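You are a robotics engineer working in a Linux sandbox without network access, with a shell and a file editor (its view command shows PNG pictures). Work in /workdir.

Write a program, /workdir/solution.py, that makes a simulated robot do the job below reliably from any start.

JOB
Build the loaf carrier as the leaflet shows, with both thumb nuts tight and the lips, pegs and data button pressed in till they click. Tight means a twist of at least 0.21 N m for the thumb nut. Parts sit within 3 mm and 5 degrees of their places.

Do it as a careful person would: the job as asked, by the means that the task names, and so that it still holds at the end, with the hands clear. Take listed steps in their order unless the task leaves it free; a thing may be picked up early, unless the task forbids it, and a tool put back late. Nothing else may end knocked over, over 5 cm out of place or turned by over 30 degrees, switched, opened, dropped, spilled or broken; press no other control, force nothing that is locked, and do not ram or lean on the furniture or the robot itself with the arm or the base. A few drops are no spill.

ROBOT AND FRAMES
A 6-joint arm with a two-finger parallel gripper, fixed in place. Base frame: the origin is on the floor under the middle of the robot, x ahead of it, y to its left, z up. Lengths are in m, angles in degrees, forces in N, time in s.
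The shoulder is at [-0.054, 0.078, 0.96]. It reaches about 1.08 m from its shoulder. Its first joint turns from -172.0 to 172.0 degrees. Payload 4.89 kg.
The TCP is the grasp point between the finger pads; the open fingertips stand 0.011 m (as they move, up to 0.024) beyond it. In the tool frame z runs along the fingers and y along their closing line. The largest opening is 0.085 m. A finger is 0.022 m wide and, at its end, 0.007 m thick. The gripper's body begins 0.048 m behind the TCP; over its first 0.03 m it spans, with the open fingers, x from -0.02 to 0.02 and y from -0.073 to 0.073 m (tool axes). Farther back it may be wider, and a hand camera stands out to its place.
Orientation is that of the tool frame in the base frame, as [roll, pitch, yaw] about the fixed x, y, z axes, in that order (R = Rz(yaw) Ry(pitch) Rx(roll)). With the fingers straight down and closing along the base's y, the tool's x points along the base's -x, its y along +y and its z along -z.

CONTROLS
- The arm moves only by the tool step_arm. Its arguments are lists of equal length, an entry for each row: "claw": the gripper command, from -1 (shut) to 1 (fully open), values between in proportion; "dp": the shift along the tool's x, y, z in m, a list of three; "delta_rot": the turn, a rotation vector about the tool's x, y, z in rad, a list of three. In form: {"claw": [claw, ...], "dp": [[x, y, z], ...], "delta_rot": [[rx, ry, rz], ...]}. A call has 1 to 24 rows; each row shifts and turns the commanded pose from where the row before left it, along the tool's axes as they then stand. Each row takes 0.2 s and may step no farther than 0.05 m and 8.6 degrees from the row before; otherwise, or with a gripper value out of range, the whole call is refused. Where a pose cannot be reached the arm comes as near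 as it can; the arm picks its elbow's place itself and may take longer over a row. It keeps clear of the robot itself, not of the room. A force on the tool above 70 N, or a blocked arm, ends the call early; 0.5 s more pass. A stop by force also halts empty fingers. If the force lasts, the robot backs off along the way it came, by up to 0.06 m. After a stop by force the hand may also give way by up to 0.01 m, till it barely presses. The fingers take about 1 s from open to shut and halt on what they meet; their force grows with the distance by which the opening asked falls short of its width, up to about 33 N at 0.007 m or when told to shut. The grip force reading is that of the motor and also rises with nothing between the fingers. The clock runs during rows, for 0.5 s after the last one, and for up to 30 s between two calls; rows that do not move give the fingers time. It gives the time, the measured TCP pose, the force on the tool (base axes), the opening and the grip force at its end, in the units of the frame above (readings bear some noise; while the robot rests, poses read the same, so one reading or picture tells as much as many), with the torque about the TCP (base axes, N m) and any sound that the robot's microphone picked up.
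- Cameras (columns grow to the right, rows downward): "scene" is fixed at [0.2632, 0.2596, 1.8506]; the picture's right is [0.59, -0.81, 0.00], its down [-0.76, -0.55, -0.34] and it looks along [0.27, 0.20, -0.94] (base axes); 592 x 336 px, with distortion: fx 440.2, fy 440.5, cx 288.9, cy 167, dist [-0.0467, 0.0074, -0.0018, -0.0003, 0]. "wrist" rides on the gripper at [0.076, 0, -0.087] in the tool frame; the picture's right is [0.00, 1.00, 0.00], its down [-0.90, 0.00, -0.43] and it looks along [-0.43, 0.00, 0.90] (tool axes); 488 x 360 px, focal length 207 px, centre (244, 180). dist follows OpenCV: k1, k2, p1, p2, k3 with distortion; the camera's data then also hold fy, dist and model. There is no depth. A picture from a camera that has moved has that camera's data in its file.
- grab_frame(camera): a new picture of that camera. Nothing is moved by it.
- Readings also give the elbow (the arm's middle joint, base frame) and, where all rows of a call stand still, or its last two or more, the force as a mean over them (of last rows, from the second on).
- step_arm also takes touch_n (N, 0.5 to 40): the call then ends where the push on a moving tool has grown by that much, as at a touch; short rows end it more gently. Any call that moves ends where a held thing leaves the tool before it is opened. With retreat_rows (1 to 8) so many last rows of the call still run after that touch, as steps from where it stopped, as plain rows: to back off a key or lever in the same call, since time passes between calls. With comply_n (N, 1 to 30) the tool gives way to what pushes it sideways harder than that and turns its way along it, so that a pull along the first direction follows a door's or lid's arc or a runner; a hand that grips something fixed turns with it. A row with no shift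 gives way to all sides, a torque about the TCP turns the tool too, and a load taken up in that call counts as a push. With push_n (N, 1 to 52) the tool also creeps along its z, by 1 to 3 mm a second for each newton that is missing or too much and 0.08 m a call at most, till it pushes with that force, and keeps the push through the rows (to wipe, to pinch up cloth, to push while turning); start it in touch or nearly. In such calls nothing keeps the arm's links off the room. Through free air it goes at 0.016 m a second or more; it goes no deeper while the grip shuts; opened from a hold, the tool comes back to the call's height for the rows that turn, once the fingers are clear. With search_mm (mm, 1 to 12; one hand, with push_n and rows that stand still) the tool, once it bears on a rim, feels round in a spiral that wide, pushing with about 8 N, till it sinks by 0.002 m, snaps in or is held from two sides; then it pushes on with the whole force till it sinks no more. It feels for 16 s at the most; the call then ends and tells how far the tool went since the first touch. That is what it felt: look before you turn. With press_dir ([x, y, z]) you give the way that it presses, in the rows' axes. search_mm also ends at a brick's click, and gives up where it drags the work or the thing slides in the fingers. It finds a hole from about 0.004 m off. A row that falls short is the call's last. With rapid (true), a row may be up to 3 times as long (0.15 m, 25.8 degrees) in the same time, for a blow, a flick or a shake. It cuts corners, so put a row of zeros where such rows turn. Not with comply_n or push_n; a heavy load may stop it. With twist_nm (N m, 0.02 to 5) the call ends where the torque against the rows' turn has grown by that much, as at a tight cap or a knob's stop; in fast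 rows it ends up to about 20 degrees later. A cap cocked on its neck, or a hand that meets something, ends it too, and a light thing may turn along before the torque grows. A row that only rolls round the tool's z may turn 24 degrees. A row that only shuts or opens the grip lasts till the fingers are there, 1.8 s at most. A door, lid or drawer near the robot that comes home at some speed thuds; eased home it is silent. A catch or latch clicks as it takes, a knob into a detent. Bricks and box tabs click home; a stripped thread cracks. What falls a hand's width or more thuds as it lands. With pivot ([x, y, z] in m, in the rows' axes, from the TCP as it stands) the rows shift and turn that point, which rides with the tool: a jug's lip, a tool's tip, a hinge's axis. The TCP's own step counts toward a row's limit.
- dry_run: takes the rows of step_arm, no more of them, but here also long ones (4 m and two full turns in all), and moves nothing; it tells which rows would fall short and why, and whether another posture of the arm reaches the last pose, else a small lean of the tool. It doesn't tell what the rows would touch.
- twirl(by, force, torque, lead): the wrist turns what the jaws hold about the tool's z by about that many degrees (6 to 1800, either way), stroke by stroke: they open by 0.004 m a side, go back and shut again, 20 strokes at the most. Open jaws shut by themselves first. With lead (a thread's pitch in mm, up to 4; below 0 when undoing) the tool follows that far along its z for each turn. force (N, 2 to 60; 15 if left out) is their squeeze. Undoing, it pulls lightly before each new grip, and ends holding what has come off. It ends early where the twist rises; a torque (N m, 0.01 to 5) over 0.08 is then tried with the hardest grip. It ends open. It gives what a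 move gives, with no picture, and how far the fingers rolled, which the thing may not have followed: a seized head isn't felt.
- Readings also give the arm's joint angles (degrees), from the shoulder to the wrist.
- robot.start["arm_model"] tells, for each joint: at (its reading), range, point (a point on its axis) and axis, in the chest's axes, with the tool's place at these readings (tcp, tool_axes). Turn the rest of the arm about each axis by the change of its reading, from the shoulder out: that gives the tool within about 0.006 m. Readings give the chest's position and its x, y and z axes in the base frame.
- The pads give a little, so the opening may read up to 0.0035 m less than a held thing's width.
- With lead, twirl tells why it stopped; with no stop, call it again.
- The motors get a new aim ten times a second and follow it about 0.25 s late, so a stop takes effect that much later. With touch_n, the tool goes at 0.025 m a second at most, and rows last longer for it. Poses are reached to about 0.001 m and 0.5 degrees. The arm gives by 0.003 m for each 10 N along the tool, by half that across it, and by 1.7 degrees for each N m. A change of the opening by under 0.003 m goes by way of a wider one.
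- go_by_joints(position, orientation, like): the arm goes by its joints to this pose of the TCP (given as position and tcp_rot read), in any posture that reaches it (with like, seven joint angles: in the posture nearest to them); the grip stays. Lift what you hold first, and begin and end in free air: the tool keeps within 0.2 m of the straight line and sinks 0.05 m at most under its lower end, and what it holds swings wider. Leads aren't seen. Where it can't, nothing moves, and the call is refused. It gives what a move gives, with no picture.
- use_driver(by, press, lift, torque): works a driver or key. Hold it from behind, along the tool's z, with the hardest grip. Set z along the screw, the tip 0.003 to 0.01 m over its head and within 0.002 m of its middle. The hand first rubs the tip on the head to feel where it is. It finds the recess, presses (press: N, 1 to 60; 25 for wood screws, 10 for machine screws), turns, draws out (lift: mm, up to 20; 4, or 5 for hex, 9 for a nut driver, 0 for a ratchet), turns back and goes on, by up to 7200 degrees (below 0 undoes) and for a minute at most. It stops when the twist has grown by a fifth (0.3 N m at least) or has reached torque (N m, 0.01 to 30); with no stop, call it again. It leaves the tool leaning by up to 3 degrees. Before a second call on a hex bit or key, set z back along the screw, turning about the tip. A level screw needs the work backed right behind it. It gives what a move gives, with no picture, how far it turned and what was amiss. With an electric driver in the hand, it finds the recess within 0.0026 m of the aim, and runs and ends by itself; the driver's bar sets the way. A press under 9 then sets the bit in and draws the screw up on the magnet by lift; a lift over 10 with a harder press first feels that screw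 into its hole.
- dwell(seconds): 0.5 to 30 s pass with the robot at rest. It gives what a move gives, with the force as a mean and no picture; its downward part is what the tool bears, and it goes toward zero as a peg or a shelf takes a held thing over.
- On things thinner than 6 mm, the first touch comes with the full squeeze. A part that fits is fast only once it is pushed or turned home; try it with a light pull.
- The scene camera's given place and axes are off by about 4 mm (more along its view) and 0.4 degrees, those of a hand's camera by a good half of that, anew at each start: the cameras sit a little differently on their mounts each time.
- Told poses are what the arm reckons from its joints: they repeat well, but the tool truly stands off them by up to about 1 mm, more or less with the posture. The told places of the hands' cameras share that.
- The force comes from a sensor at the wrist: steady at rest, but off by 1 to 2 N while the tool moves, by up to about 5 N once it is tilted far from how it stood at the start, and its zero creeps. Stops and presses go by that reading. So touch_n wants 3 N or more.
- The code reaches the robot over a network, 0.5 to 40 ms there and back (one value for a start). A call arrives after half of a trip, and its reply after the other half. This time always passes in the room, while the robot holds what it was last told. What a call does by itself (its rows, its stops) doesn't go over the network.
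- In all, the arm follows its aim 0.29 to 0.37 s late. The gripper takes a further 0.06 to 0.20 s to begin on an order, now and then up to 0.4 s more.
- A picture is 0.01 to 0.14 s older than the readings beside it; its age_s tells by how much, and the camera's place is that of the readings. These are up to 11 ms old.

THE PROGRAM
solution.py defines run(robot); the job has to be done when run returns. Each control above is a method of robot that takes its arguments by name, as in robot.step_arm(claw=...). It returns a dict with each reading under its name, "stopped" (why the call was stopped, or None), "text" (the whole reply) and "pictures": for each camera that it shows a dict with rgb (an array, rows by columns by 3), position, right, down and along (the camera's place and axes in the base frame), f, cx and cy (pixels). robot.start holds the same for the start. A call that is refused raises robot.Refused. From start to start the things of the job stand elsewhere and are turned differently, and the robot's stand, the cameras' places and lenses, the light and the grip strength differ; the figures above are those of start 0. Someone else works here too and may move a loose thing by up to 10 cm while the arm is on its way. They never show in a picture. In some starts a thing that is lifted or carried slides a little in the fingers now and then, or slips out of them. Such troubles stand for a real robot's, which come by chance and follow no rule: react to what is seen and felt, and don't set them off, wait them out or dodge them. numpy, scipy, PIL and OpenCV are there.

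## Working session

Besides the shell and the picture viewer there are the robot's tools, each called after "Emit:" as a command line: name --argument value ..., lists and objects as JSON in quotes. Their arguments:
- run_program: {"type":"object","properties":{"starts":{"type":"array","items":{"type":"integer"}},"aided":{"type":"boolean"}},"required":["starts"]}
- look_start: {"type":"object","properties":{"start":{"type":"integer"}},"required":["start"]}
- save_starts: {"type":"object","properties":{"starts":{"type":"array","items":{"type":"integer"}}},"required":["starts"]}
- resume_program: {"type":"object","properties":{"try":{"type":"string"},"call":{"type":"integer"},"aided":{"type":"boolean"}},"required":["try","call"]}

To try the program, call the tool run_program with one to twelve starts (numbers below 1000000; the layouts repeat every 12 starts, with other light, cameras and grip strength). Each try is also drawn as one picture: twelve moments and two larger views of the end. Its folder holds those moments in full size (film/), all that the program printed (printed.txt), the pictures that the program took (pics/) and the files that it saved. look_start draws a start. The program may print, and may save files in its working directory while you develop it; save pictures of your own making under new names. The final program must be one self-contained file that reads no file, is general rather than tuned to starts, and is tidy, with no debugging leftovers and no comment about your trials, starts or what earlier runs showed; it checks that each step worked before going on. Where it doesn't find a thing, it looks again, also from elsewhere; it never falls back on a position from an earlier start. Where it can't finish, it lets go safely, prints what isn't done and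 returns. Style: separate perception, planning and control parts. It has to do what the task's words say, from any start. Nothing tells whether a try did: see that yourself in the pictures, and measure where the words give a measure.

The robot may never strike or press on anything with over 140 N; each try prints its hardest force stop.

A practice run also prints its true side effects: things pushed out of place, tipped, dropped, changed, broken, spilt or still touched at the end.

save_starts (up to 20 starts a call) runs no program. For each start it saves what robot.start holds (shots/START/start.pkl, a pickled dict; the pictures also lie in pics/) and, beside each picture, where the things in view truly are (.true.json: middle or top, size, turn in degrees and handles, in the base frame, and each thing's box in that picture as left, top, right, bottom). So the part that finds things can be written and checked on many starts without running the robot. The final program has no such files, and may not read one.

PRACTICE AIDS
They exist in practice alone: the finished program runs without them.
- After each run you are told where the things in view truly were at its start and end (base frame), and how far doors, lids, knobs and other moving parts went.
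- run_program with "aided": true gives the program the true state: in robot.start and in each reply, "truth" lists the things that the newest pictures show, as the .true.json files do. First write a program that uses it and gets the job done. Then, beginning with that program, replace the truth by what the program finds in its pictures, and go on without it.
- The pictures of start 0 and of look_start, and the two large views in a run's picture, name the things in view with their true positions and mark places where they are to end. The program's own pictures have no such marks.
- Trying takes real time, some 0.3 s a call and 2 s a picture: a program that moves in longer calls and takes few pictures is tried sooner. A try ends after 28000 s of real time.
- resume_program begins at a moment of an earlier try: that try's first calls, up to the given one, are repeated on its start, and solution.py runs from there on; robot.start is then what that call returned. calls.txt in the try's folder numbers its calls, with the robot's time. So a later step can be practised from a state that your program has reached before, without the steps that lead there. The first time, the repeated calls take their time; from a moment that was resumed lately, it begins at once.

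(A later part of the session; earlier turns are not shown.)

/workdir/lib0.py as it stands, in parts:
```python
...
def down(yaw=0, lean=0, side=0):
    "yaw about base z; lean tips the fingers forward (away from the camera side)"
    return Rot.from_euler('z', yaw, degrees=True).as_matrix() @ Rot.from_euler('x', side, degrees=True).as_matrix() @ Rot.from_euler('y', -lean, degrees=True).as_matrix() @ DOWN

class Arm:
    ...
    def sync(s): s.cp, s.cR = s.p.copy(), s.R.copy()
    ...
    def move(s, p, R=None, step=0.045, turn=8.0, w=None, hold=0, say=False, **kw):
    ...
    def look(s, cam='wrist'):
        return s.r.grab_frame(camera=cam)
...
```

View /workdir/v/a.png

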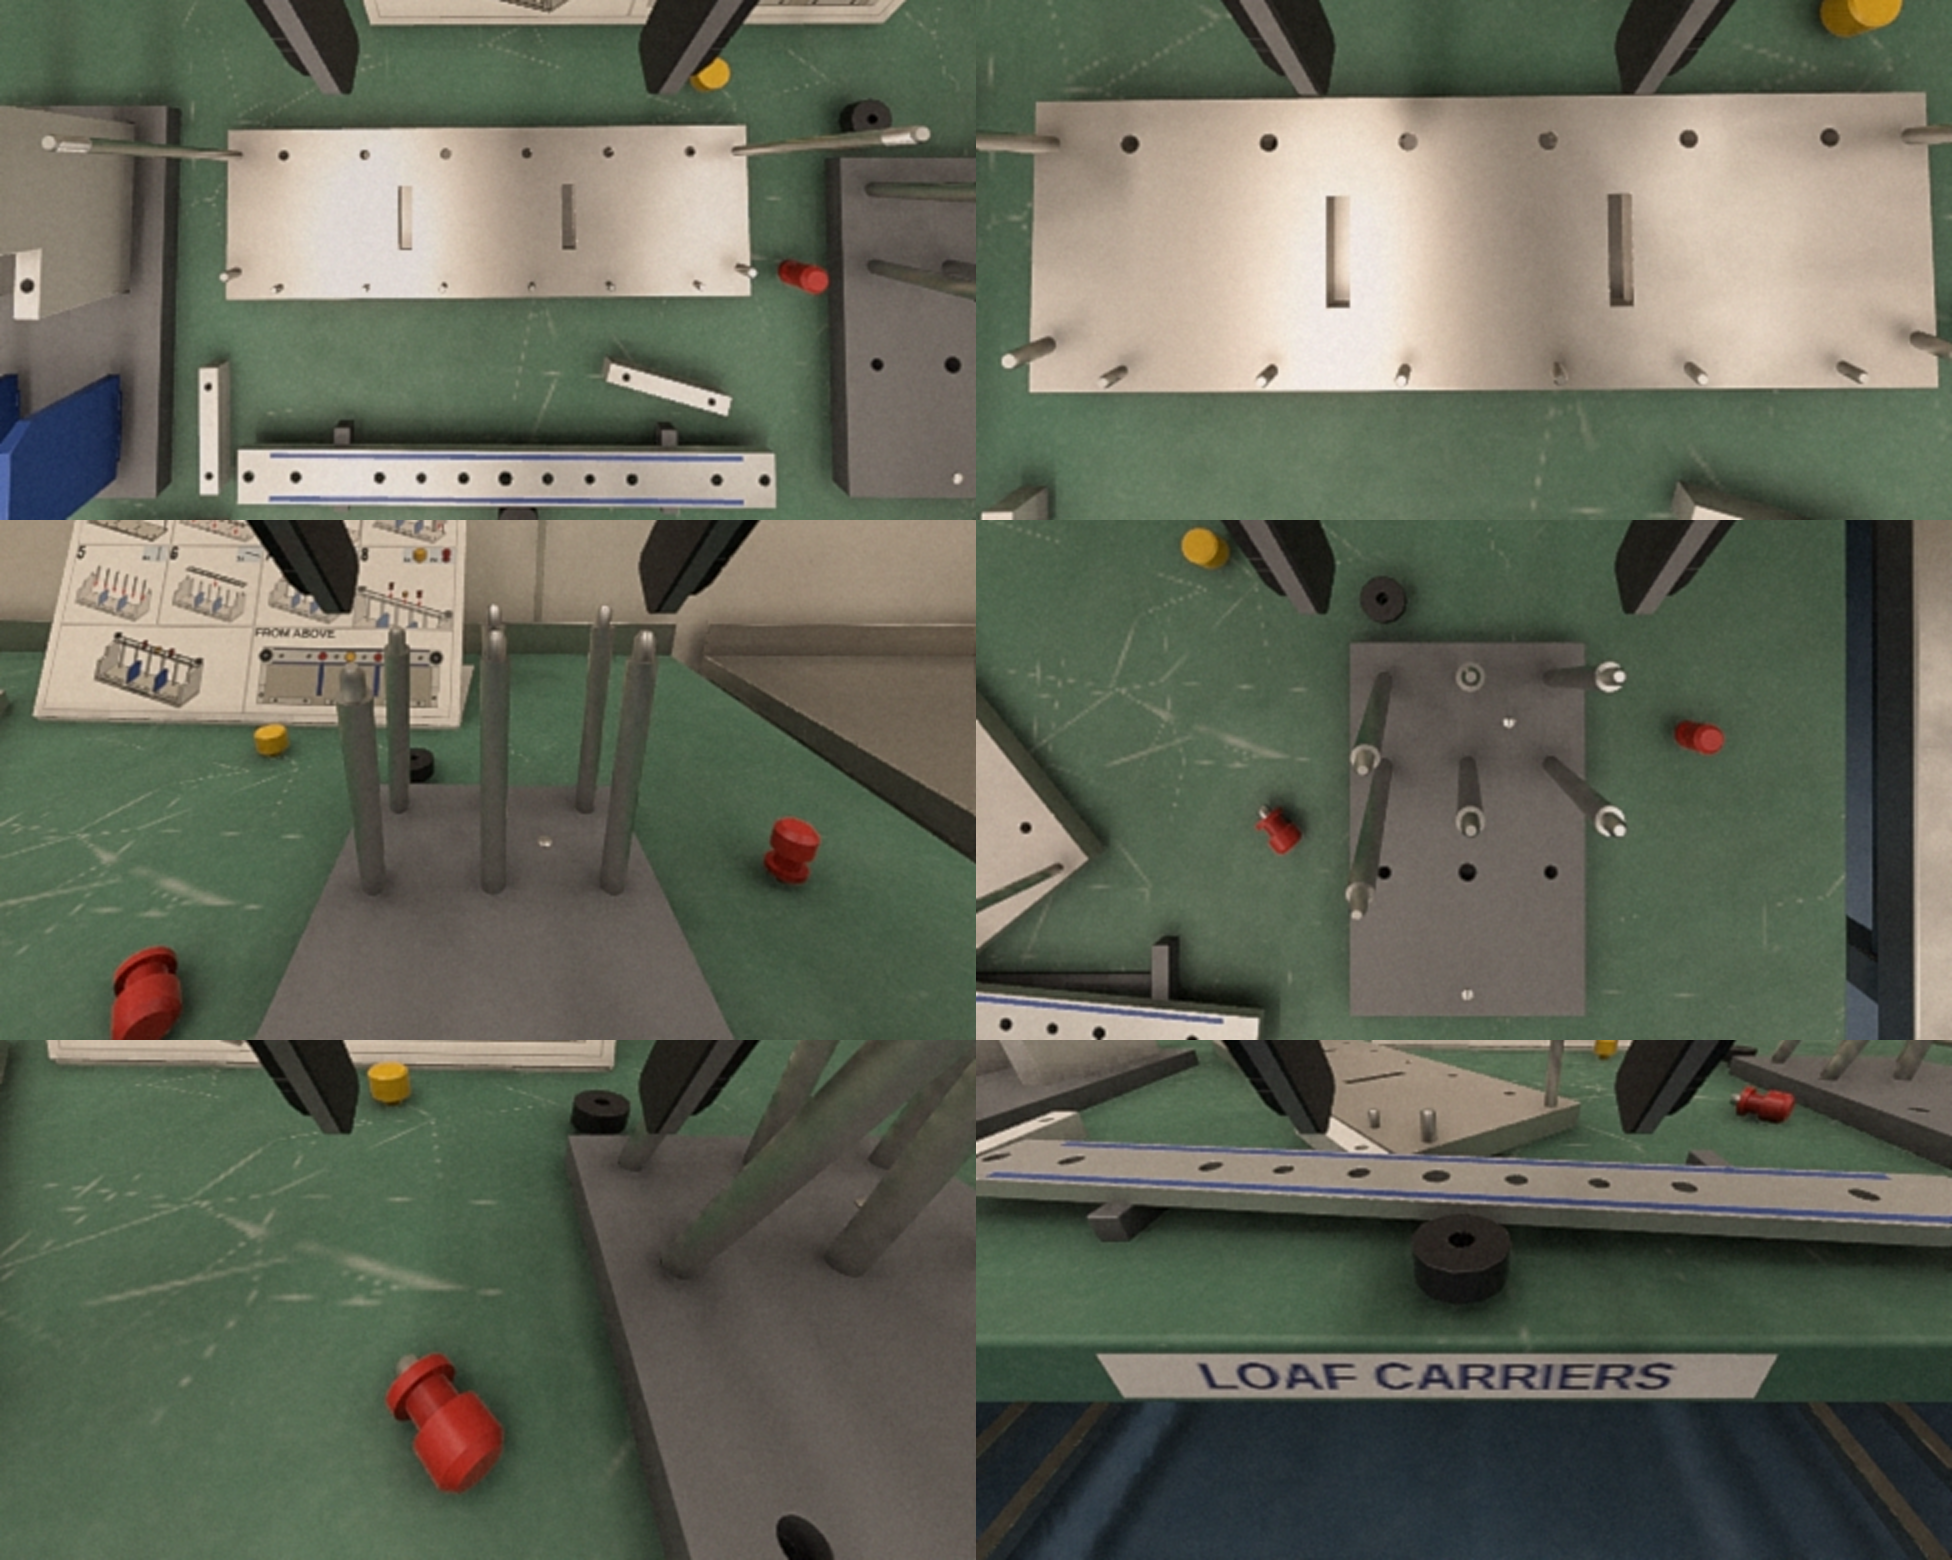

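View /workdir/v/b.png

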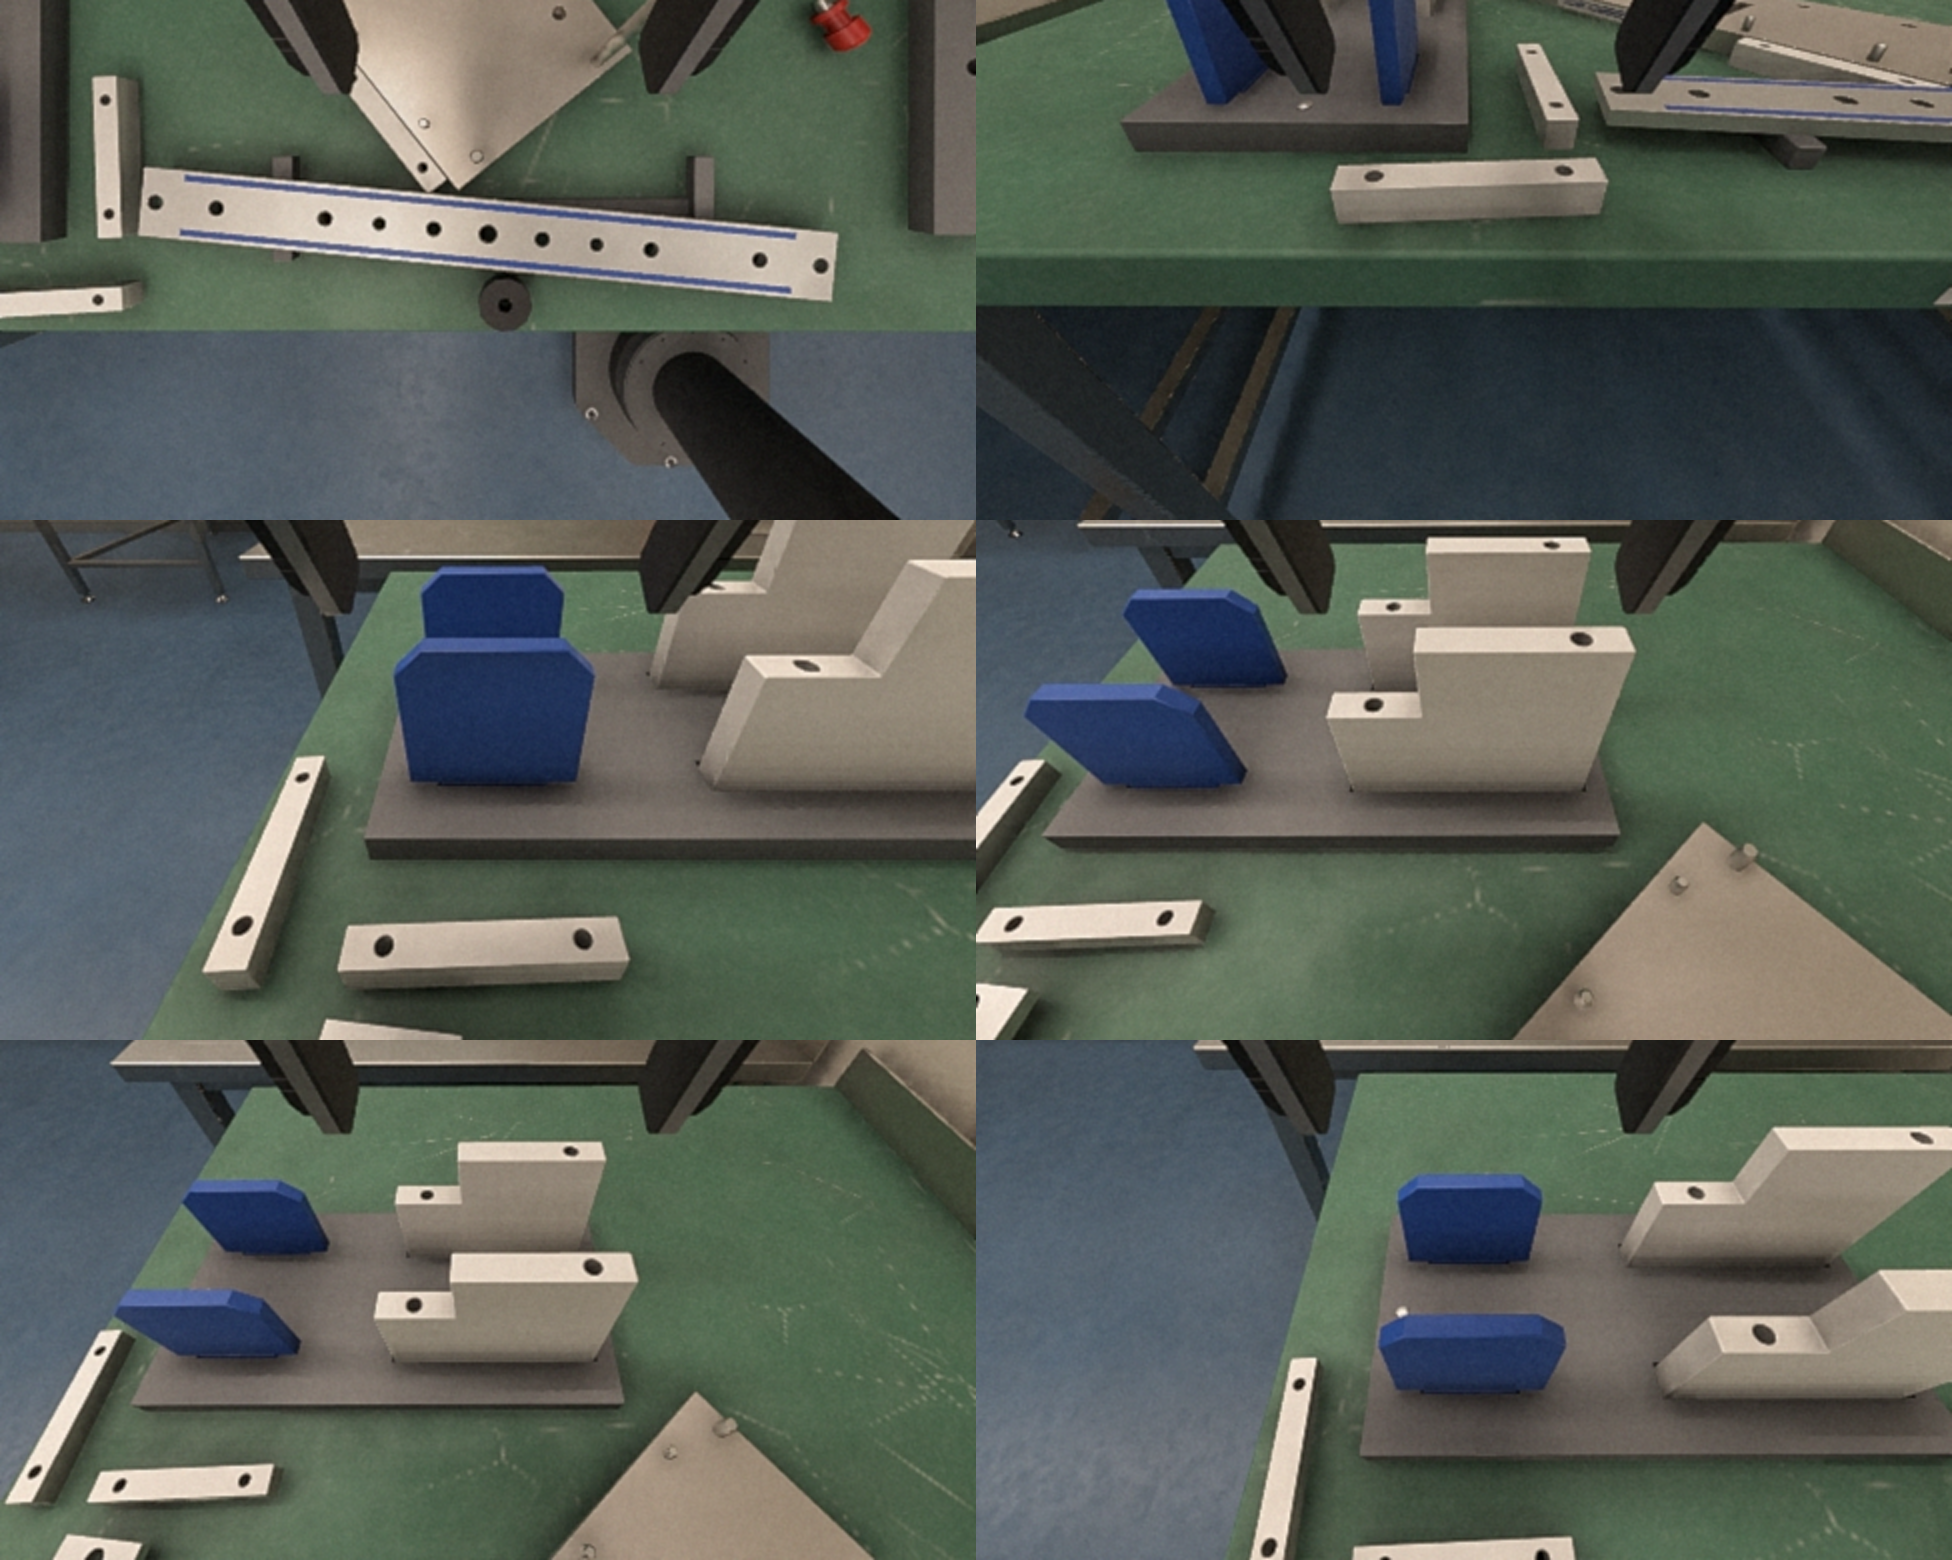

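```bash
cd /workdir && cat > kin.py <<'EOF'
import numpy as np, pickle
from scipy.spatial.transform import Rotation as Rot
L1,L2,D4,D5,D6=0.425,0.3922,0.1333,0.0997,0.242
O=np.array([0.06,0,0.96])
def ik(p,R,side=1,flip=1):
    z=R[:,2]; W=np.array(p)-D6*z-O
    r=np.hypot(W[0],W[1])
    if r<D4: return None,-1
    az=np.arctan2(W[1],W[0])-side*np.arcsin(D4/r)
    u=np.array([np.cos(az),np.sin(az),0]); v=np.array([-np.sin(az),np.cos(az),0])
    n=np.cross(z,v); n=n/np.linalg.norm(n)*flip   # J4 -> W
    J=W-D5*n
    d=np.hypot(J@u,J[2])
    return (az,n,J),L1+L2-d
if __name__=='__main__':
    from lib0 import down
    for i in range(12):
        m=pickle.load(open(f'shots/{i}/start.pkl','rb'))['arm_model']
        P=np.array(m['point']);a=np.radians(m['at'][0]);u=np.array([np.cos(a),np.sin(a),0]);v=np.array([-np.sin(a),np.cos(a),0])
        Q=np.vstack([P,m['tcp']])-P[0]; Q=np.stack([Q@u,Q@v,Q[:,2]],1)
        if i<3: print(Q.round(4).tolist(), np.linalg.norm((Q[3]-Q[1])[[0,2]]),np.linalg.norm((Q[4]-Q[3])[[0,2]]),m['range'])
    print(ik([0.2043,0.448,1.0356],down(0)))
    for (x,y) in [(0.66,0.81),(0.76,0.76),(0.71,0.76),(0.76,0.81),(0.66,0.86),(0.76,0.73),(0.66,0.78),(0.76,0.68)]:
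        out=[]
        for name,dx,z in [('low',-0.058,0.795),('low2',-0.045,0.80),('top',-0.012,0.85)]:
            for side in (1,-1):
                best=max((min(ik([x+dx,y,z+h],down(0,l),side)[1] for h in (0,0.015)),l) for l in range(0,91,2))
                out.append((name,side,round(best[0]*1000),best[1]))
        print(x,y,out)
    print('dividers')
    for (x,y) in [(0.49,0.81),(0.59,0.76),(0.59,0.81),(0.49,0.86)]:
        print(x,y,[(l,round(1000*ik([x-0.01,y,0.815],down(0,l))[1])) for l in (0,10,20,30,45,60)])
EOF
python3 kin.py
```

```text
[[0.0, 0.0, 0.0], [0.0, 0.138, 0.0], [0.0, 0.138, 0.0], [-0.026, 0.007, 0.4242], [0.3512, 0.007, 0.3176], [0.3513, 0.1339, 0.3176], [0.4512, 0.134, 0.2176], [0.4512, 0.1341, 0.0755]] 0.42499997111968024 0.3919990294145231 [[-170.0, 170.0], [-95.0, 112.0], [0.0, 0.0], [2.0, 164.0], [-66.0, 273.0], [-170.0, 170.0], [-175.0, 175.0]]
[[0.0, 0.0, 0.0], [-0.0, 0.138, 0.0], [-0.0, 0.138, 0.0], [-0.0437, 0.007, 0.4227], [0.3372, 0.007, 0.3301], [0.3372, 0.134, 0.3301], [0.4372, 0.1339, 0.2301], [0.4372, 0.1339, 0.0881]] 0.4249488322408538 0.39196541799143325 [[-170.0, 170.0], [-95.0, 112.0], [0.0, 0.0], [2.0, 164.0], [-66.0, 273.0], [-170.0, 170.0], [-175.0, 175.0]]
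[[0.0, 0.0, 0.0], [0.0, 0.138, 0.0], [0.0, 0.138, 0.0], [-0.0275, 0.007, 0.4241], [0.3579, 0.007, 0.3521], [0.3579, 0.134, 0.3521], [0.4578, 0.1341, 0.252], [0.4577, 0.134, 0.11]] 0.424989757482192 0.3920114525172709 [[-170.0, 170.0], [-95.0, 112.0], [0.0, 0.0], [2.0, 164.0], [-66.0, 273.0], [-170.0, 170.0], [-175.0, 175.0]]
((np.float64(0.9720457930824232), array([0.5636108 , 0.82604047, 0.        ]), array([0.088108  , 0.36564376, 0.3176    ])), np.float64(0.3433231668551241))
0.66 0.81 [('low', 1, 24, 50), ('low', -1, 40, 60), ('low2', 1, 18, 50), ('low2', -1, 34, 60), ('top', 1, 5, 54), ('top', -1, 22, 62)]
0.76 0.76 [('low', 1, 17, 50), ('low', -1, 32, 58), ('low2', 1, 10, 52), ('low2', -1, 25, 58), ('top', 1, -5, 54), ('top', -1, 10, 60)]
0.71 0.76 [('low', 1, 44, 50), ('low', -1, 60, 58), ('low2', 1, 37, 50), ('low2', -1, 54, 58), ('top', 1, 23, 54), ('top', -1, 39, 60)]
0.76 0.81 [('low', 1, -25, 50), ('low', -1, -10, 58), ('low2', 1, -32, 52), ('low2', -1, -17, 58), ('top', 1, -47, 54), ('top', -1, -32, 60)]
0.66 0.86 [('low', 1, -21, 50), ('low', -1, -6, 60), ('low2', 1, -27, 50), ('low2', -1, -11, 60), ('top', 1, -39, 54), ('top', -1, -23, 62)]
0.76 0.73 [('low', 1, 42, 50), ('low', -1, 58, 56), ('low2', 1, 35, 52), ('low2', -1, 50, 58), ('top', 1, 19, 54), ('top', -1, 34, 60)]
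0.66 0.78 [('low', 1, 51, 50), ('low', -1, 67, 58), ('low2', 1, 45, 50), ('low2', -1, 61, 58), ('top', 1, 32, 54), ('top', -1, 49, 62)]
0.76 0.68 [('low', 1, 83, 50), ('low', -1, 99, 56), ('low2', 1, 75, 52), ('low2', -1, 91, 56), ('top', 1, 59, 54), ('top', -1, 74, 60)]
dividers
0.49 0.81 [(0, 8), (10, 28), (20, 45), (30, 59), (45, 71), (60, 68)]
0.59 0.76 [(0, 0), (10, 24), (20, 45), (30, 63), (45, 78), (60, 75)]
0.59 0.81 [(0, -42), (10, -19), (20, 2), (30, 18), (45, 33), (60, 31)]
0.49 0.86 [(0, -36), (10, -18), (20, -1), (30, 12), (45, 24), (60, 21)]
```

```bash
cd /workdir && cat > exp.py <<'EOF'
import json
def polar(az,r,z,yaw=0,lean=0):
    a=np.radians(az)
    return np.array([0.06+r*np.cos(a),r*np.sin(a),z]), down(az+yaw,lean)
def run(robot):
    a = Arm(robot)
    seen={}
    def snap():
        r=a.look()
        for t in r.get('truth',[]): seen[(t['name'],tuple(t['centre']))]={x:y for x,y in t.items() if x!='box'}
    def go(p,R):
        r=a.move(p,R)
        if np.linalg.norm(a.p-p)>0.004: print('SHORT',p,r['text']); a.sync()
    for az in (55,20,-15):
        go(*polar(az,0.55,1.15,0,-5)); snap()
    for r,lean,azs in ((0.46,-5,(-30,0,30,60)),(0.66,-5,(68,48,28,8,-12,-28)),(0.84,5,(-15,5,25,45,62))):
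        for az in azs:
            go(*polar(az,r,0.97,0,lean)); snap()
    for k in sorted(seen):
        if k[0] in('thumb nut','lifting peg','data button'): print(seen[k])
EOF
cat lib0.py exp.py > solution.py
```

```text
(no output)
```

Emit:
run_program --starts '[6]' --aided true

```text
start 6: the program ran to its end; ended at 40 s after 36 calls; force stops 0; side effects: none; picture: runs/004_start6/film.png
truly, at the start (base frame, m): carrier floor middle [0.75, 0.406, 0.819], turned -89.0 degrees; end plate middle [0.76, 0.81, 0.802], turned -90.0 degrees; divider middle [0.59, 0.81, 0.787], turned -90.0 degrees; end plate middle [0.76, 0.73, 0.802], turned -90.0 degrees; divider middle [0.59, 0.73, 0.787], turned -90.0 degrees; fence rod middle [0.715, 0.138, 0.814], turned -90.0 degrees; fence rod middle [0.715, 0.08, 0.814], turned -90.0 degrees; fence rod middle [0.715, 0.022, 0.814], turned -90.0 degrees; fence rod middle [0.775, 0.138, 0.814], turned -90.0 degrees; fence rod middle [0.775, 0.08, 0.814], turned -90.0 degrees; fence rod middle [0.775, 0.022, 0.814], turned -90.0 degrees; top rail middle [0.555, 0.425, 0.756], turned -90.0 degrees; lip strip middle [0.836, 0.648, 0.748], turned 176.0 degrees; lip strip middle [0.852, 0.441, 0.748], turned 95.0 degrees; lip strip middle [0.617, 0.55, 0.748], turned -81.0 degrees; thumb nut middle [0.553, -0.015, 0.752], turned -57.0 degrees
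truly, at the end (base frame, m): carrier floor middle [0.75, 0.406, 0.819], turned -89.0 degrees; end plate middle [0.76, 0.81, 0.802], turned -90.0 degrees; divider middle [0.59, 0.81, 0.787], turned -90.0 degrees; end plate middle [0.76, 0.73, 0.802], turned -90.0 degrees; divider middle [0.59, 0.73, 0.787], turned -90.0 degrees; fence rod middle [0.715, 0.138, 0.814], turned -90.0 degrees; fence rod middle [0.715, 0.08, 0.814], turned -90.0 degrees; fence rod middle [0.715, 0.022, 0.814], turned -90.0 degrees; fence rod middle [0.775, 0.138, 0.814], turned -90.0 degrees; fence rod middle [0.775, 0.08, 0.814], turned -90.0 degrees; fence rod middle [0.775, 0.022, 0.814], turned -90.0 degrees; top rail middle [0.555, 0.425, 0.756], turned -90.0 degrees; lip strip middle [0.836, 0.648, 0.748], turned 176.0 degrees; lip strip middle [0.852, 0.441, 0.748], turned 95.0 degrees; lip strip middle [0.617, 0.55, 0.748], turned -81.0 degrees; thumb nut middle [0.553, -0.015, 0.752], turned -57.0 degrees
{'name': 'thumb nut', 'centre': [0.553, -0.015, 0.752], 'size': [0.032, 0.032, 0.019], 'yaw': -57.0, 'tilt': 36, 'foot_top_z': [0.732, 0.772]}
```

Emit:
run_program --starts '[0,1,2,3,4,5,7,8,9,10,11]'

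```text
start 0: the program ran to its end; ended at 37 s after 36 calls; force stops 0; side effects: none; picture: runs/005_start0/film.png
truly, at the start (base frame, m): carrier floor middle [0.656, 0.44, 0.819], turned -89.0 degrees; end plate middle [0.66, 0.81, 0.802], turned -90.0 degrees; divider middle [0.49, 0.81, 0.787], turned -90.0 degrees; end plate middle [0.66, 0.73, 0.802], turned -90.0 degrees; divider middle [0.49, 0.73, 0.787], turned -90.0 degrees; fence rod middle [0.615, 0.138, 0.814], turned -90.0 degrees; fence rod middle [0.615, 0.08, 0.814], turned -90.0 degrees; fence rod middle [0.615, 0.022, 0.814], turned -90.0 degrees; fence rod middle [0.675, 0.138, 0.814], turned -90.0 degrees; fence rod middle [0.675, 0.08, 0.814], turned -90.0 degrees; fence rod middle [0.675, 0.022, 0.814], turned -90.0 degrees; top rail middle [0.455, 0.425, 0.756], turned -90.0 degrees; lip strip middle [0.399, 0.695, 0.748], turned -87.0 degrees; lip strip middle [0.486, 0.655, 0.748], turned 2.0 degrees; lip strip middle [0.52, 0.299, 0.748], turned 74.0 degrees; thumb nut middle [0.419, 0.415, 0.749], turned -143.0 degrees
truly, at the end (base frame, m): carrier floor middle [0.656, 0.44, 0.819], turned -89.0 degrees; end plate middle [0.66, 0.81, 0.802], turned -90.0 degrees; divider middle [0.49, 0.81, 0.787], turned -90.0 degrees; end plate middle [0.66, 0.73, 0.802], turned -90.0 degrees; divider middle [0.49, 0.73, 0.787], turned -90.0 degrees; fence rod middle [0.615, 0.138, 0.814], turned -90.0 degrees; fence rod middle [0.615, 0.08, 0.814], turned -90.0 degrees; fence rod middle [0.615, 0.022, 0.814], turned -90.0 degrees; fence rod middle [0.675, 0.138, 0.814], turned -90.0 degrees; fence rod middle [0.675, 0.08, 0.814], turned -90.0 degrees;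 fence rod middle [0.675, 0.022, 0.814], turned -90.0 degrees; top rail middle [0.455, 0.425, 0.756], turned -90.0 degrees; lip strip middle [0.399, 0.695, 0.748], turned -87.0 degrees; lip strip middle [0.486, 0.655, 0.748], turned 2.0 degrees; lip strip middle [0.52, 0.299, 0.748], turned 74.0 degrees; lifting peg middle [0.609, 0.198, 0.758], turned 140.0 degrees

start 1: the program ran to its end; ended at 38 s after 36 calls; force stops 0; side effects: none; picture: runs/005_start1/film.png
truly, at the start (base frame, m): carrier floor middle [0.752, 0.403, 0.819], turned -89.0 degrees; end plate middle [0.76, 0.76, 0.802], turned -90.0 degrees; divider middle [0.59, 0.76, 0.787], turned -90.0 degrees; end plate middle [0.76, 0.68, 0.802], turned -90.0 degrees; divider middle [0.59, 0.68, 0.787], turned -90.0 degrees; fence rod middle [0.715, 0.088, 0.814], turned -90.0 degrees; fence rod middle [0.715, 0.03, 0.814], turned -90.0 degrees; fence rod middle [0.715, -0.028, 0.814], turned -90.0 degrees; fence rod middle [0.775, 0.088, 0.814], turned -90.0 degrees; fence rod middle [0.775, 0.03, 0.814], turned -90.0 degrees; fence rod middle [0.775, -0.028, 0.814], turned -90.0 degrees; top rail middle [0.555, 0.375, 0.756], turned -90.0 degrees; lip strip middle [0.622, 0.502, 0.748], turned -87.0 degrees; lip strip middle [0.883, 0.589, 0.748], turned -84.0 degrees; lip strip middle [0.85, 0.217, 0.748], turned 82.0 degrees; thumb nut middle [0.703, -0.106, 0.749], turned -62.0 degrees
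truly, at the end (base frame, m): carrier floor middle [0.752, 0.403, 0.819], turned -89.0 degrees; end plate middle [0.76, 0.76, 0.802], turned -90.0 degrees; divider middle [0.59, 0.76, 0.787], turned -90.0 degrees; end plate middle [0.76, 0.68, 0.802], turned -90.0 degrees; divider middle [0.59, 0.68, 0.787], turned -90.0 degrees; fence rod middle [0.715, 0.088, 0.814], turned -90.0 degrees; fence rod middle [0.715, 0.03, 0.814], turned -90.0 degrees; fence rod middle [0.715, -0.028, 0.814], turned -90.0 degrees; fence rod middle [0.775, 0.088, 0.814], turned -90.0 degrees; fence rod middle [0.775, 0.03, 0.814], turned -90.0 degrees; fence rod middle [0.775, -0.028, 0.814], turned -90.0 degrees; top rail middle [0.555, 0.375, 0.756], turned -90.0 degrees; lip strip middle [0.622, 0.502, 0.748], turned -87.0 degrees; lip strip middle [0.883, 0.589, 0.748], turned -84.0 degrees; lip strip middle [0.85, 0.217, 0.748], turned 82.0 degrees; thumb nut middle [0.703, -0.106, 0.749], turned -62.0 degrees

start 2: the program ran to its end; ended at 39 s after 36 calls; force stops 0; side effects: none; picture: runs/005_start2/film.png
truly, at the start (base frame, m): carrier floor middle [0.65, 0.425, 0.819], turned -90.0 degrees; end plate middle [0.66, 0.81, 0.802], turned -90.0 degrees; divider middle [0.49, 0.81, 0.787], turned -90.0 degrees; end plate middle [0.66, 0.73, 0.802], turned -90.0 degrees; divider middle [0.49, 0.73, 0.787], turned -90.0 degrees; fence rod middle [0.615, 0.138, 0.814], turned -90.0 degrees; fence rod middle [0.615, 0.08, 0.814], turned -90.0 degrees; fence rod middle [0.615, 0.022, 0.814], turned -90.0 degrees; fence rod middle [0.675, 0.138, 0.814], turned -90.0 degrees; fence rod middle [0.675, 0.08, 0.814], turned -90.0 degrees; fence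 rod middle [0.675, 0.022, 0.814], turned -90.0 degrees; top rail middle [0.455, 0.425, 0.756], turned -90.0 degrees; lip strip middle [0.497, 0.901, 0.748], turned -53.0 degrees; lip strip middle [0.612, 0.652, 0.748], turned -177.0 degrees; lip strip middle [0.67, 0.183, 0.748], turned 159.0 degrees; thumb nut middle [0.623, -0.019, 0.749], turned -115.0 degrees
truly, at the end (base frame, m): carrier floor middle [0.65, 0.425, 0.819], turned -90.0 degrees; end plate middle [0.66, 0.81, 0.802], turned -90.0 degrees; divider middle [0.49, 0.81, 0.787], turned -90.0 degrees; end plate middle [0.66, 0.73, 0.802], turned -90.0 degrees; divider middle [0.49, 0.73, 0.787], turned -90.0 degrees; fence rod middle [0.615, 0.138, 0.814], turned -90.0 degrees; fence rod middle [0.615, 0.08, 0.814], turned -90.0 degrees; fence rod middle [0.615, 0.022, 0.814], turned -90.0 degrees; fence rod middle [0.675, 0.138, 0.814], turned -90.0 degrees; fence rod middle [0.675, 0.08, 0.814], turned -90.0 degrees; fence rod middle [0.675, 0.022, 0.814], turned -90.0 degrees; top rail middle [0.455, 0.425, 0.756], turned -90.0 degrees; lip strip middle [0.497, 0.901, 0.748], turned -53.0 degrees; lip strip middle [0.612, 0.652, 0.748], turned -177.0 degrees; lip strip middle [0.67, 0.183, 0.748], turned 159.0 degrees; thumb nut middle [0.623, -0.019, 0.749], turned -115.0 degrees

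start 3: the program ran to its end; ended at 43 s after 36 calls; force stops 0; side effects: none; picture: runs/005_start3/film.png
truly, at the start (base frame, m): carrier floor middle [0.714, 0.358, 0.819], turned -89.0 degrees; end plate middle [0.71, 0.76, 0.802], turned -90.0 degrees; divider middle [0.54, 0.76, 0.787], turned -90.0 degrees; end plate middle [0.71, 0.68, 0.802], turned -90.0 degrees; divider middle [0.54, 0.68, 0.787], turned -90.0 degrees; fence rod middle [0.665, 0.088, 0.814], turned -90.0 degrees; fence rod middle [0.665, 0.03, 0.814], turned -90.0 degrees; fence rod middle [0.665, -0.028, 0.814], turned -90.0 degrees; fence rod middle [0.725, 0.088, 0.814], turned -90.0 degrees; fence rod middle [0.725, 0.03, 0.814], turned -90.0 degrees; fence rod middle [0.725, -0.028, 0.814], turned -90.0 degrees; top rail middle [0.505, 0.375, 0.756], turned -90.0 degrees; lip strip middle [0.582, 0.521, 0.748], turned -112.0 degrees; lip strip middle [0.814, 0.224, 0.748], turned -91.0 degrees; lip strip middle [0.579, -0.127, 0.748], turned -38.0 degrees; thumb nut middle [0.544, 0.042, 0.765], turned -18.0 degrees
truly, at the end (base frame, m): carrier floor middle [0.714, 0.358, 0.819], turned -89.0 degrees; end plate middle [0.71, 0.76, 0.802], turned -90.0 degrees; divider middle [0.54, 0.76, 0.787], turned -90.0 degrees; end plate middle [0.71, 0.68, 0.802], turned -90.0 degrees; divider middle [0.54, 0.68, 0.787], turned -90.0 degrees; fence rod middle [0.665, 0.088, 0.814], turned -90.0 degrees; fence rod middle [0.665, 0.03, 0.814], turned -90.0 degrees; fence rod middle [0.665, -0.028, 0.814], turned -90.0 degrees; fence rod middle [0.725, 0.088, 0.814], turned -90.0 degrees; fence rod middle [0.725, 0.03, 0.814], turned -90.0 degrees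; fence rod middle [0.725, -0.028, 0.814], turned -90.0 degrees; top rail middle [0.505, 0.375, 0.756], turned -90.0 degrees; lip strip middle [0.582, 0.521, 0.748], turned -112.0 degrees; lip strip middle [0.814, 0.224, 0.748], turned -91.0 degrees; lip strip middle [0.579, -0.127, 0.748], turned -38.0 degrees; thumb nut middle [0.544, 0.042, 0.765], turned -18.0 degrees

start 4: the program ran to its end; ended at 37 s after 36 calls; force stops 0; side effects: none; picture: runs/005_start4/film.png
truly, at the start (base frame, m): carrier floor middle [0.75, 0.375, 0.819], turned -90.0 degrees; end plate middle [0.76, 0.76, 0.802], turned -90.0 degrees; divider middle [0.59, 0.76, 0.787], turned -90.0 degrees; end plate middle [0.76, 0.68, 0.802], turned -90.0 degrees; divider middle [0.59, 0.68, 0.787], turned -90.0 degrees; fence rod middle [0.715, 0.088, 0.814], turned -90.0 degrees; fence rod middle [0.715, 0.03, 0.814], turned -90.0 degrees; fence rod middle [0.715, -0.028, 0.814], turned -90.0 degrees; fence rod middle [0.775, 0.088, 0.814], turned -90.0 degrees; fence rod middle [0.775, 0.03, 0.814], turned -90.0 degrees; fence rod middle [0.775, -0.028, 0.814], turned -90.0 degrees; top rail middle [0.555, 0.375, 0.756], turned -90.0 degrees; lip strip middle [0.628, 0.617, 0.748], turned 169.0 degrees; lip strip middle [0.617, 0.415, 0.748], turned -66.0 degrees; lip strip middle [0.926, 0.126, 0.748], turned -1.0 degrees; thumb nut middle [0.82, -0.063, 0.749], turned 0.0 degrees
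truly, at the end (base frame, m): carrier floor middle [0.75, 0.375, 0.819], turned -90.0 degrees; end plate middle [0.76, 0.76, 0.802], turned -90.0 degrees; divider middle [0.59, 0.76, 0.787], turned -90.0 degrees; end plate middle [0.76, 0.68, 0.802], turned -90.0 degrees; divider middle [0.59, 0.68, 0.787], turned -90.0 degrees; fence rod middle [0.715, 0.088, 0.814], turned -90.0 degrees; fence rod middle [0.715, 0.03, 0.814], turned -90.0 degrees; fence rod middle [0.715, -0.028, 0.814], turned -90.0 degrees; fence rod middle [0.775, 0.088, 0.814], turned -90.0 degrees; fence rod middle [0.775, 0.03, 0.814], turned -90.0 degrees; fence rod middle [0.775, -0.028, 0.814], turned -90.0 degrees; top rail middle [0.555, 0.375, 0.756], turned -90.0 degrees; lip strip middle [0.628, 0.617, 0.748], turned 169.0 degrees; lip strip middle [0.617, 0.415, 0.748], turned -66.0 degrees; lip strip middle [0.926, 0.126, 0.748], turned -1.0 degrees; thumb nut middle [0.82, -0.063, 0.749], turned 0.0 degrees

start 5: the program ran to its end; ended at 39 s after 36 calls; force stops 0; side effects: none; picture: runs/005_start5/film.png
truly, at the start (base frame, m): carrier floor middle [0.654, 0.462, 0.819], turned -91.0 degrees; end plate middle [0.66, 0.81, 0.802], turned -90.0 degrees; divider middle [0.49, 0.81, 0.787], turned -90.0 degrees; end plate middle [0.66, 0.73, 0.802], turned -90.0 degrees; divider middle [0.49, 0.73, 0.787], turned -90.0 degrees; fence rod middle [0.615, 0.138, 0.814], turned -90.0 degrees; fence rod middle [0.615, 0.08, 0.814], turned -90.0 degrees; fence rod middle [0.615, 0.022, 0.814], turned -90.0 degrees; fence rod middle [0.675, 0.138, 0.814], turned -90.0 degrees; fence rod middle [0.675, 0.08, 0.814], turned -90.0 degrees; fence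 rod middle [0.675, 0.022, 0.814], turned -90.0 degrees; top rail middle [0.455, 0.425, 0.756], turned -90.0 degrees; lip strip middle [0.522, 0.603, 0.748], turned -83.0 degrees; lip strip middle [0.546, 0.329, 0.748], turned -84.0 degrees; lip strip middle [0.838, 0.094, 0.748], turned -50.0 degrees; thumb nut middle [0.508, 0.072, 0.765], turned -172.0 degrees
truly, at the end (base frame, m): carrier floor middle [0.654, 0.462, 0.819], turned -91.0 degrees; end plate middle [0.66, 0.81, 0.802], turned -90.0 degrees; divider middle [0.49, 0.81, 0.787], turned -90.0 degrees; end plate middle [0.66, 0.73, 0.802], turned -90.0 degrees; divider middle [0.49, 0.73, 0.787], turned -90.0 degrees; fence rod middle [0.615, 0.138, 0.814], turned -90.0 degrees; fence rod middle [0.615, 0.08, 0.814], turned -90.0 degrees; fence rod middle [0.615, 0.022, 0.814], turned -90.0 degrees; fence rod middle [0.675, 0.138, 0.814], turned -90.0 degrees; fence rod middle [0.675, 0.08, 0.814], turned -90.0 degrees; fence rod middle [0.675, 0.022, 0.814], turned -90.0 degrees; top rail middle [0.455, 0.425, 0.756], turned -90.0 degrees; lip strip middle [0.522, 0.603, 0.748], turned -83.0 degrees; lip strip middle [0.546, 0.329, 0.748], turned -84.0 degrees; lip strip middle [0.838, 0.094, 0.748], turned -50.0 degrees; thumb nut middle [0.508, 0.072, 0.765], turned -172.0 degrees

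start 7: the program ran to its end; ended at 37 s after 36 calls; force stops 0; side effects: none; picture: runs/005_start7/film.png
truly, at the start (base frame, m): carrier floor middle [0.65, 0.375, 0.819], turned -90.0 degrees; end plate middle [0.66, 0.76, 0.802], turned -90.0 degrees; divider middle [0.49, 0.76, 0.787], turned -90.0 degrees; end plate middle [0.66, 0.68, 0.802], turned -90.0 degrees; divider middle [0.49, 0.68, 0.787], turned -90.0 degrees; fence rod middle [0.615, 0.088, 0.814], turned -90.0 degrees; fence rod middle [0.615, 0.03, 0.814], turned -90.0 degrees; fence rod middle [0.615, -0.028, 0.814], turned -90.0 degrees; fence rod middle [0.675, 0.088, 0.814], turned -90.0 degrees; fence rod middle [0.675, 0.03, 0.814], turned -90.0 degrees; fence rod middle [0.675, -0.028, 0.814], turned -90.0 degrees; top rail middle [0.455, 0.375, 0.756], turned -90.0 degrees; lip strip middle [0.532, 0.447, 0.748], turned 74.0 degrees; lip strip middle [0.406, 0.475, 0.748], turned 85.0 degrees; lip strip middle [0.529, -0.128, 0.748], turned 176.0 degrees; thumb nut middle [0.716, 0.06, 0.749], turned 133.0 degrees
truly, at the end (base frame, m): carrier floor middle [0.65, 0.375, 0.819], turned -90.0 degrees; end plate middle [0.66, 0.76, 0.802], turned -90.0 degrees; divider middle [0.49, 0.76, 0.787], turned -90.0 degrees; end plate middle [0.66, 0.68, 0.802], turned -90.0 degrees; divider middle [0.49, 0.68, 0.787], turned -90.0 degrees; fence rod middle [0.615, 0.088, 0.814], turned -90.0 degrees; fence rod middle [0.615, 0.03, 0.814], turned -90.0 degrees; fence rod middle [0.615, -0.028, 0.814], turned -90.0 degrees; fence rod middle [0.675, 0.088, 0.814], turned -90.0 degrees; fence rod middle [0.675, 0.03, 0.814], turned -90.0 degrees; fence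 rod middle [0.675, -0.028, 0.814], turned -90.0 degrees; top rail middle [0.455, 0.375, 0.756], turned -90.0 degrees; lip strip middle [0.532, 0.447, 0.748], turned 74.0 degrees; lip strip middle [0.529, -0.128, 0.748], turned 176.0 degrees; thumb nut middle [0.716, 0.06, 0.749], turned 133.0 degrees; lifting peg middle [0.506, 0.204, 0.758], turned -58.0 degrees

start 8: the program ran to its end; ended at 40 s after 36 calls; force stops 0; side effects: none; picture: runs/005_start8/film.png
truly, at the start (base frame, m): carrier floor middle [0.634, 0.498, 0.819], turned -88.0 degrees; end plate middle [0.66, 0.86, 0.802], turned -90.0 degrees; divider middle [0.49, 0.86, 0.787], turned -90.0 degrees; end plate middle [0.66, 0.78, 0.802], turned -90.0 degrees; divider middle [0.49, 0.78, 0.787], turned -90.0 degrees; fence rod middle [0.615, 0.188, 0.814], turned -90.0 degrees; fence rod middle [0.615, 0.13, 0.814], turned -90.0 degrees; fence rod middle [0.615, 0.072, 0.814], turned -90.0 degrees; fence rod middle [0.675, 0.188, 0.814], turned -90.0 degrees; fence rod middle [0.675, 0.13, 0.814], turned -90.0 degrees; fence rod middle [0.675, 0.072, 0.814], turned -90.0 degrees; top rail middle [0.455, 0.475, 0.756], turned -90.0 degrees; lip strip middle [0.514, 0.541, 0.748], turned -98.0 degrees; lip strip middle [0.398, 0.597, 0.748], turned -74.0 degrees; lip strip middle [0.519, 0.366, 0.748], turned -69.0 degrees; thumb nut middle [0.449, 0.009, 0.749], turned -74.0 degrees
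truly, at the end (base frame, m): carrier floor middle [0.634, 0.498, 0.819], turned -88.0 degrees; end plate middle [0.66, 0.86, 0.802], turned -90.0 degrees; divider middle [0.49, 0.86, 0.787], turned -90.0 degrees; end plate middle [0.66, 0.78, 0.802], turned -90.0 degrees; divider middle [0.49, 0.78, 0.787], turned -90.0 degrees; fence rod middle [0.615, 0.188, 0.814], turned -90.0 degrees; fence rod middle [0.615, 0.13, 0.814], turned -90.0 degrees; fence rod middle [0.615, 0.072, 0.814], turned -90.0 degrees; fence rod middle [0.675, 0.188, 0.814], turned -90.0 degrees; fence rod middle [0.675, 0.13, 0.814], turned -90.0 degrees; fence rod middle [0.675, 0.072, 0.814], turned -90.0 degrees; top rail middle [0.455, 0.475, 0.756], turned -90.0 degrees; lip strip middle [0.514, 0.541, 0.748], turned -98.0 degrees; lip strip middle [0.398, 0.597, 0.748], turned -74.0 degrees; lip strip middle [0.519, 0.366, 0.748], turned -69.0 degrees; thumb nut middle [0.449, 0.009, 0.749], turned -74.0 degrees

start 9: the program ran to its end; ended at 39 s after 36 calls; force stops 0; side effects: none; picture: runs/005_start9/film.png
truly, at the start (base frame, m): carrier floor middle [0.581, 0.12, 0.819], turned -90.0 degrees; end plate middle [0.61, 0.51, 0.802], turned -90.0 degrees; divider middle [0.44, 0.51, 0.787], turned -90.0 degrees; end plate middle [0.61, 0.43, 0.802], turned -90.0 degrees; divider middle [0.44, 0.43, 0.787], turned -90.0 degrees; fence rod middle [0.565, -0.162, 0.814], turned -90.0 degrees; fence rod middle [0.565, -0.22, 0.814], turned -90.0 degrees; fence rod middle [0.565, -0.278, 0.814], turned -90.0 degrees; fence rod middle [0.625, -0.162, 0.814], turned -90.0 degrees; fence rod middle [0.625, -0.22, 0.814], turned -90.0 degrees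; fence rod middle [0.625, -0.278, 0.814], turned -90.0 degrees; top rail middle [0.405, 0.125, 0.756], turned -90.0 degrees; lip strip middle [0.655, 0.358, 0.748], turned -172.0 degrees; lip strip middle [0.462, 0.259, 0.748], turned -74.0 degrees; lip strip middle [0.356, 0.229, 0.748], turned 88.0 degrees; thumb nut middle [0.624, -0.121, 0.749], turned 179.0 degrees
truly, at the end (base frame, m): carrier floor middle [0.581, 0.12, 0.819], turned -90.0 degrees; end plate middle [0.61, 0.51, 0.802], turned -90.0 degrees; end plate middle [0.61, 0.43, 0.802], turned -90.0 degrees; fence rod middle [0.565, -0.162, 0.814], turned -90.0 degrees; fence rod middle [0.565, -0.22, 0.814], turned -90.0 degrees; fence rod middle [0.565, -0.278, 0.814], turned -90.0 degrees; fence rod middle [0.625, -0.162, 0.814], turned -90.0 degrees; fence rod middle [0.625, -0.22, 0.814], turned -90.0 degrees; fence rod middle [0.625, -0.278, 0.814], turned -90.0 degrees; top rail middle [0.405, 0.125, 0.756], turned -90.0 degrees; lip strip middle [0.655, 0.358, 0.748], turned -172.0 degrees; lip strip middle [0.462, 0.259, 0.748], turned -74.0 degrees; lip strip middle [0.356, 0.229, 0.748], turned 88.0 degrees; thumb nut middle [0.624, -0.121, 0.749], turned 179.0 degrees; lifting peg middle [0.493, -0.363, 0.758], turned 107.0 degrees; thumb nut middle [0.699, -0.115, 0.749], turned 169.0 degrees

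start 10: the program ran to its end; ended at 39 s after 36 calls; force stops 0; side effects: none; picture: runs/005_start10/film.png
truly, at the start (base frame, m): carrier floor middle [0.628, 0.431, 0.819], turned -86.0 degrees; end plate middle [0.61, 0.81, 0.802], turned -90.0 degrees; divider middle [0.44, 0.81, 0.787], turned -90.0 degrees; end plate middle [0.61, 0.73, 0.802], turned -90.0 degrees; divider middle [0.44, 0.73, 0.787], turned -90.0 degrees; fence rod middle [0.565, 0.138, 0.814], turned -90.0 degrees; fence rod middle [0.565, 0.08, 0.814], turned -90.0 degrees; fence rod middle [0.565, 0.022, 0.814], turned -90.0 degrees; fence rod middle [0.625, 0.138, 0.814], turned -90.0 degrees; fence rod middle [0.625, 0.08, 0.814], turned -90.0 degrees; fence rod middle [0.625, 0.022, 0.814], turned -90.0 degrees; top rail middle [0.405, 0.425, 0.756], turned -90.0 degrees; lip strip middle [0.358, 0.613, 0.748], turned 85.0 degrees; lip strip middle [0.482, 0.406, 0.748], turned -132.0 degrees; lip strip middle [0.365, 0.139, 0.748], turned -72.0 degrees; thumb nut middle [0.459, 0.265, 0.749], turned -98.0 degrees
truly, at the end (base frame, m): carrier floor middle [0.628, 0.431, 0.819], turned -86.0 degrees; end plate middle [0.61, 0.81, 0.802], turned -90.0 degrees; divider middle [0.44, 0.81, 0.787], turned -90.0 degrees; end plate middle [0.61, 0.73, 0.802], turned -90.0 degrees; divider middle [0.44, 0.73, 0.787], turned -90.0 degrees; fence rod middle [0.565, 0.138, 0.814], turned -90.0 degrees; fence rod middle [0.565, 0.08, 0.814], turned -90.0 degrees; fence rod middle [0.565, 0.022, 0.814], turned -90.0 degrees; fence rod middle [0.625, 0.138, 0.814], turned -90.0 degrees; fence rod middle [0.625, 0.08, 0.814], turned -90.0 degrees; fence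 rod middle [0.625, 0.022, 0.814], turned -90.0 degrees; top rail middle [0.405, 0.425, 0.756], turned -90.0 degrees; lip strip middle [0.358, 0.613, 0.748], turned 85.0 degrees; lip strip middle [0.482, 0.406, 0.748], turned -132.0 degrees; lip strip middle [0.365, 0.139, 0.748], turned -72.0 degrees; thumb nut middle [0.459, 0.265, 0.749], turned -98.0 degrees

start 11: the program ran to its end; ended at 36 s after 36 calls; force stops 0; side effects: none; picture: runs/005_start11/film.png
truly, at the start (base frame, m): carrier floor middle [0.636, 0.37, 0.819], turned -90.0 degrees; end plate middle [0.61, 0.81, 0.802], turned -90.0 degrees; divider middle [0.44, 0.81, 0.787], turned -90.0 degrees; end plate middle [0.61, 0.73, 0.802], turned -90.0 degrees; divider middle [0.44, 0.73, 0.787], turned -90.0 degrees; fence rod middle [0.565, 0.138, 0.814], turned -90.0 degrees; fence rod middle [0.565, 0.08, 0.814], turned -90.0 degrees; fence rod middle [0.565, 0.022, 0.814], turned -90.0 degrees; fence rod middle [0.625, 0.138, 0.814], turned -90.0 degrees; fence rod middle [0.625, 0.08, 0.814], turned -90.0 degrees; fence rod middle [0.625, 0.022, 0.814], turned -90.0 degrees; top rail middle [0.405, 0.425, 0.756], turned -90.0 degrees; lip strip middle [0.502, 0.565, 0.748], turned 94.0 degrees; lip strip middle [0.464, 0.477, 0.748], turned -93.0 degrees; lip strip middle [0.531, 0.272, 0.748], turned -98.0 degrees; thumb nut middle [0.53, 0.377, 0.749], turned -157.0 degrees
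truly, at the end (base frame, m): carrier floor middle [0.636, 0.37, 0.819], turned -90.0 degrees; end plate middle [0.61, 0.81, 0.802], turned -90.0 degrees; divider middle [0.44, 0.81, 0.787], turned -90.0 degrees; end plate middle [0.61, 0.73, 0.802], turned -90.0 degrees; divider middle [0.44, 0.73, 0.787], turned -90.0 degrees; fence rod middle [0.565, 0.138, 0.814], turned -90.0 degrees; fence rod middle [0.565, 0.08, 0.814], turned -90.0 degrees; fence rod middle [0.565, 0.022, 0.814], turned -90.0 degrees; fence rod middle [0.625, 0.138, 0.814], turned -90.0 degrees; fence rod middle [0.625, 0.08, 0.814], turned -90.0 degrees; fence rod middle [0.625, 0.022, 0.814], turned -90.0 degrees; top rail middle [0.405, 0.425, 0.756], turned -90.0 degrees; lip strip middle [0.502, 0.565, 0.748], turned 94.0 degrees; lip strip middle [0.464, 0.477, 0.748], turned -93.0 degrees; lip strip middle [0.531, 0.272, 0.748], turned -98.0 degrees; thumb nut middle [0.53, 0.377, 0.749], turned -157.0 degrees
```

```bash
cd /workdir; ls runs; cat runs/0*_start*/printed.txt | grep -c SHORT
```

```text
002_start0
003_start0
004_start6
005_start0
005_start1
005_start10
005_start11
005_start2
005_start3
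005_start4
005_start5
005_start7
005_start8
005_start9
0
```

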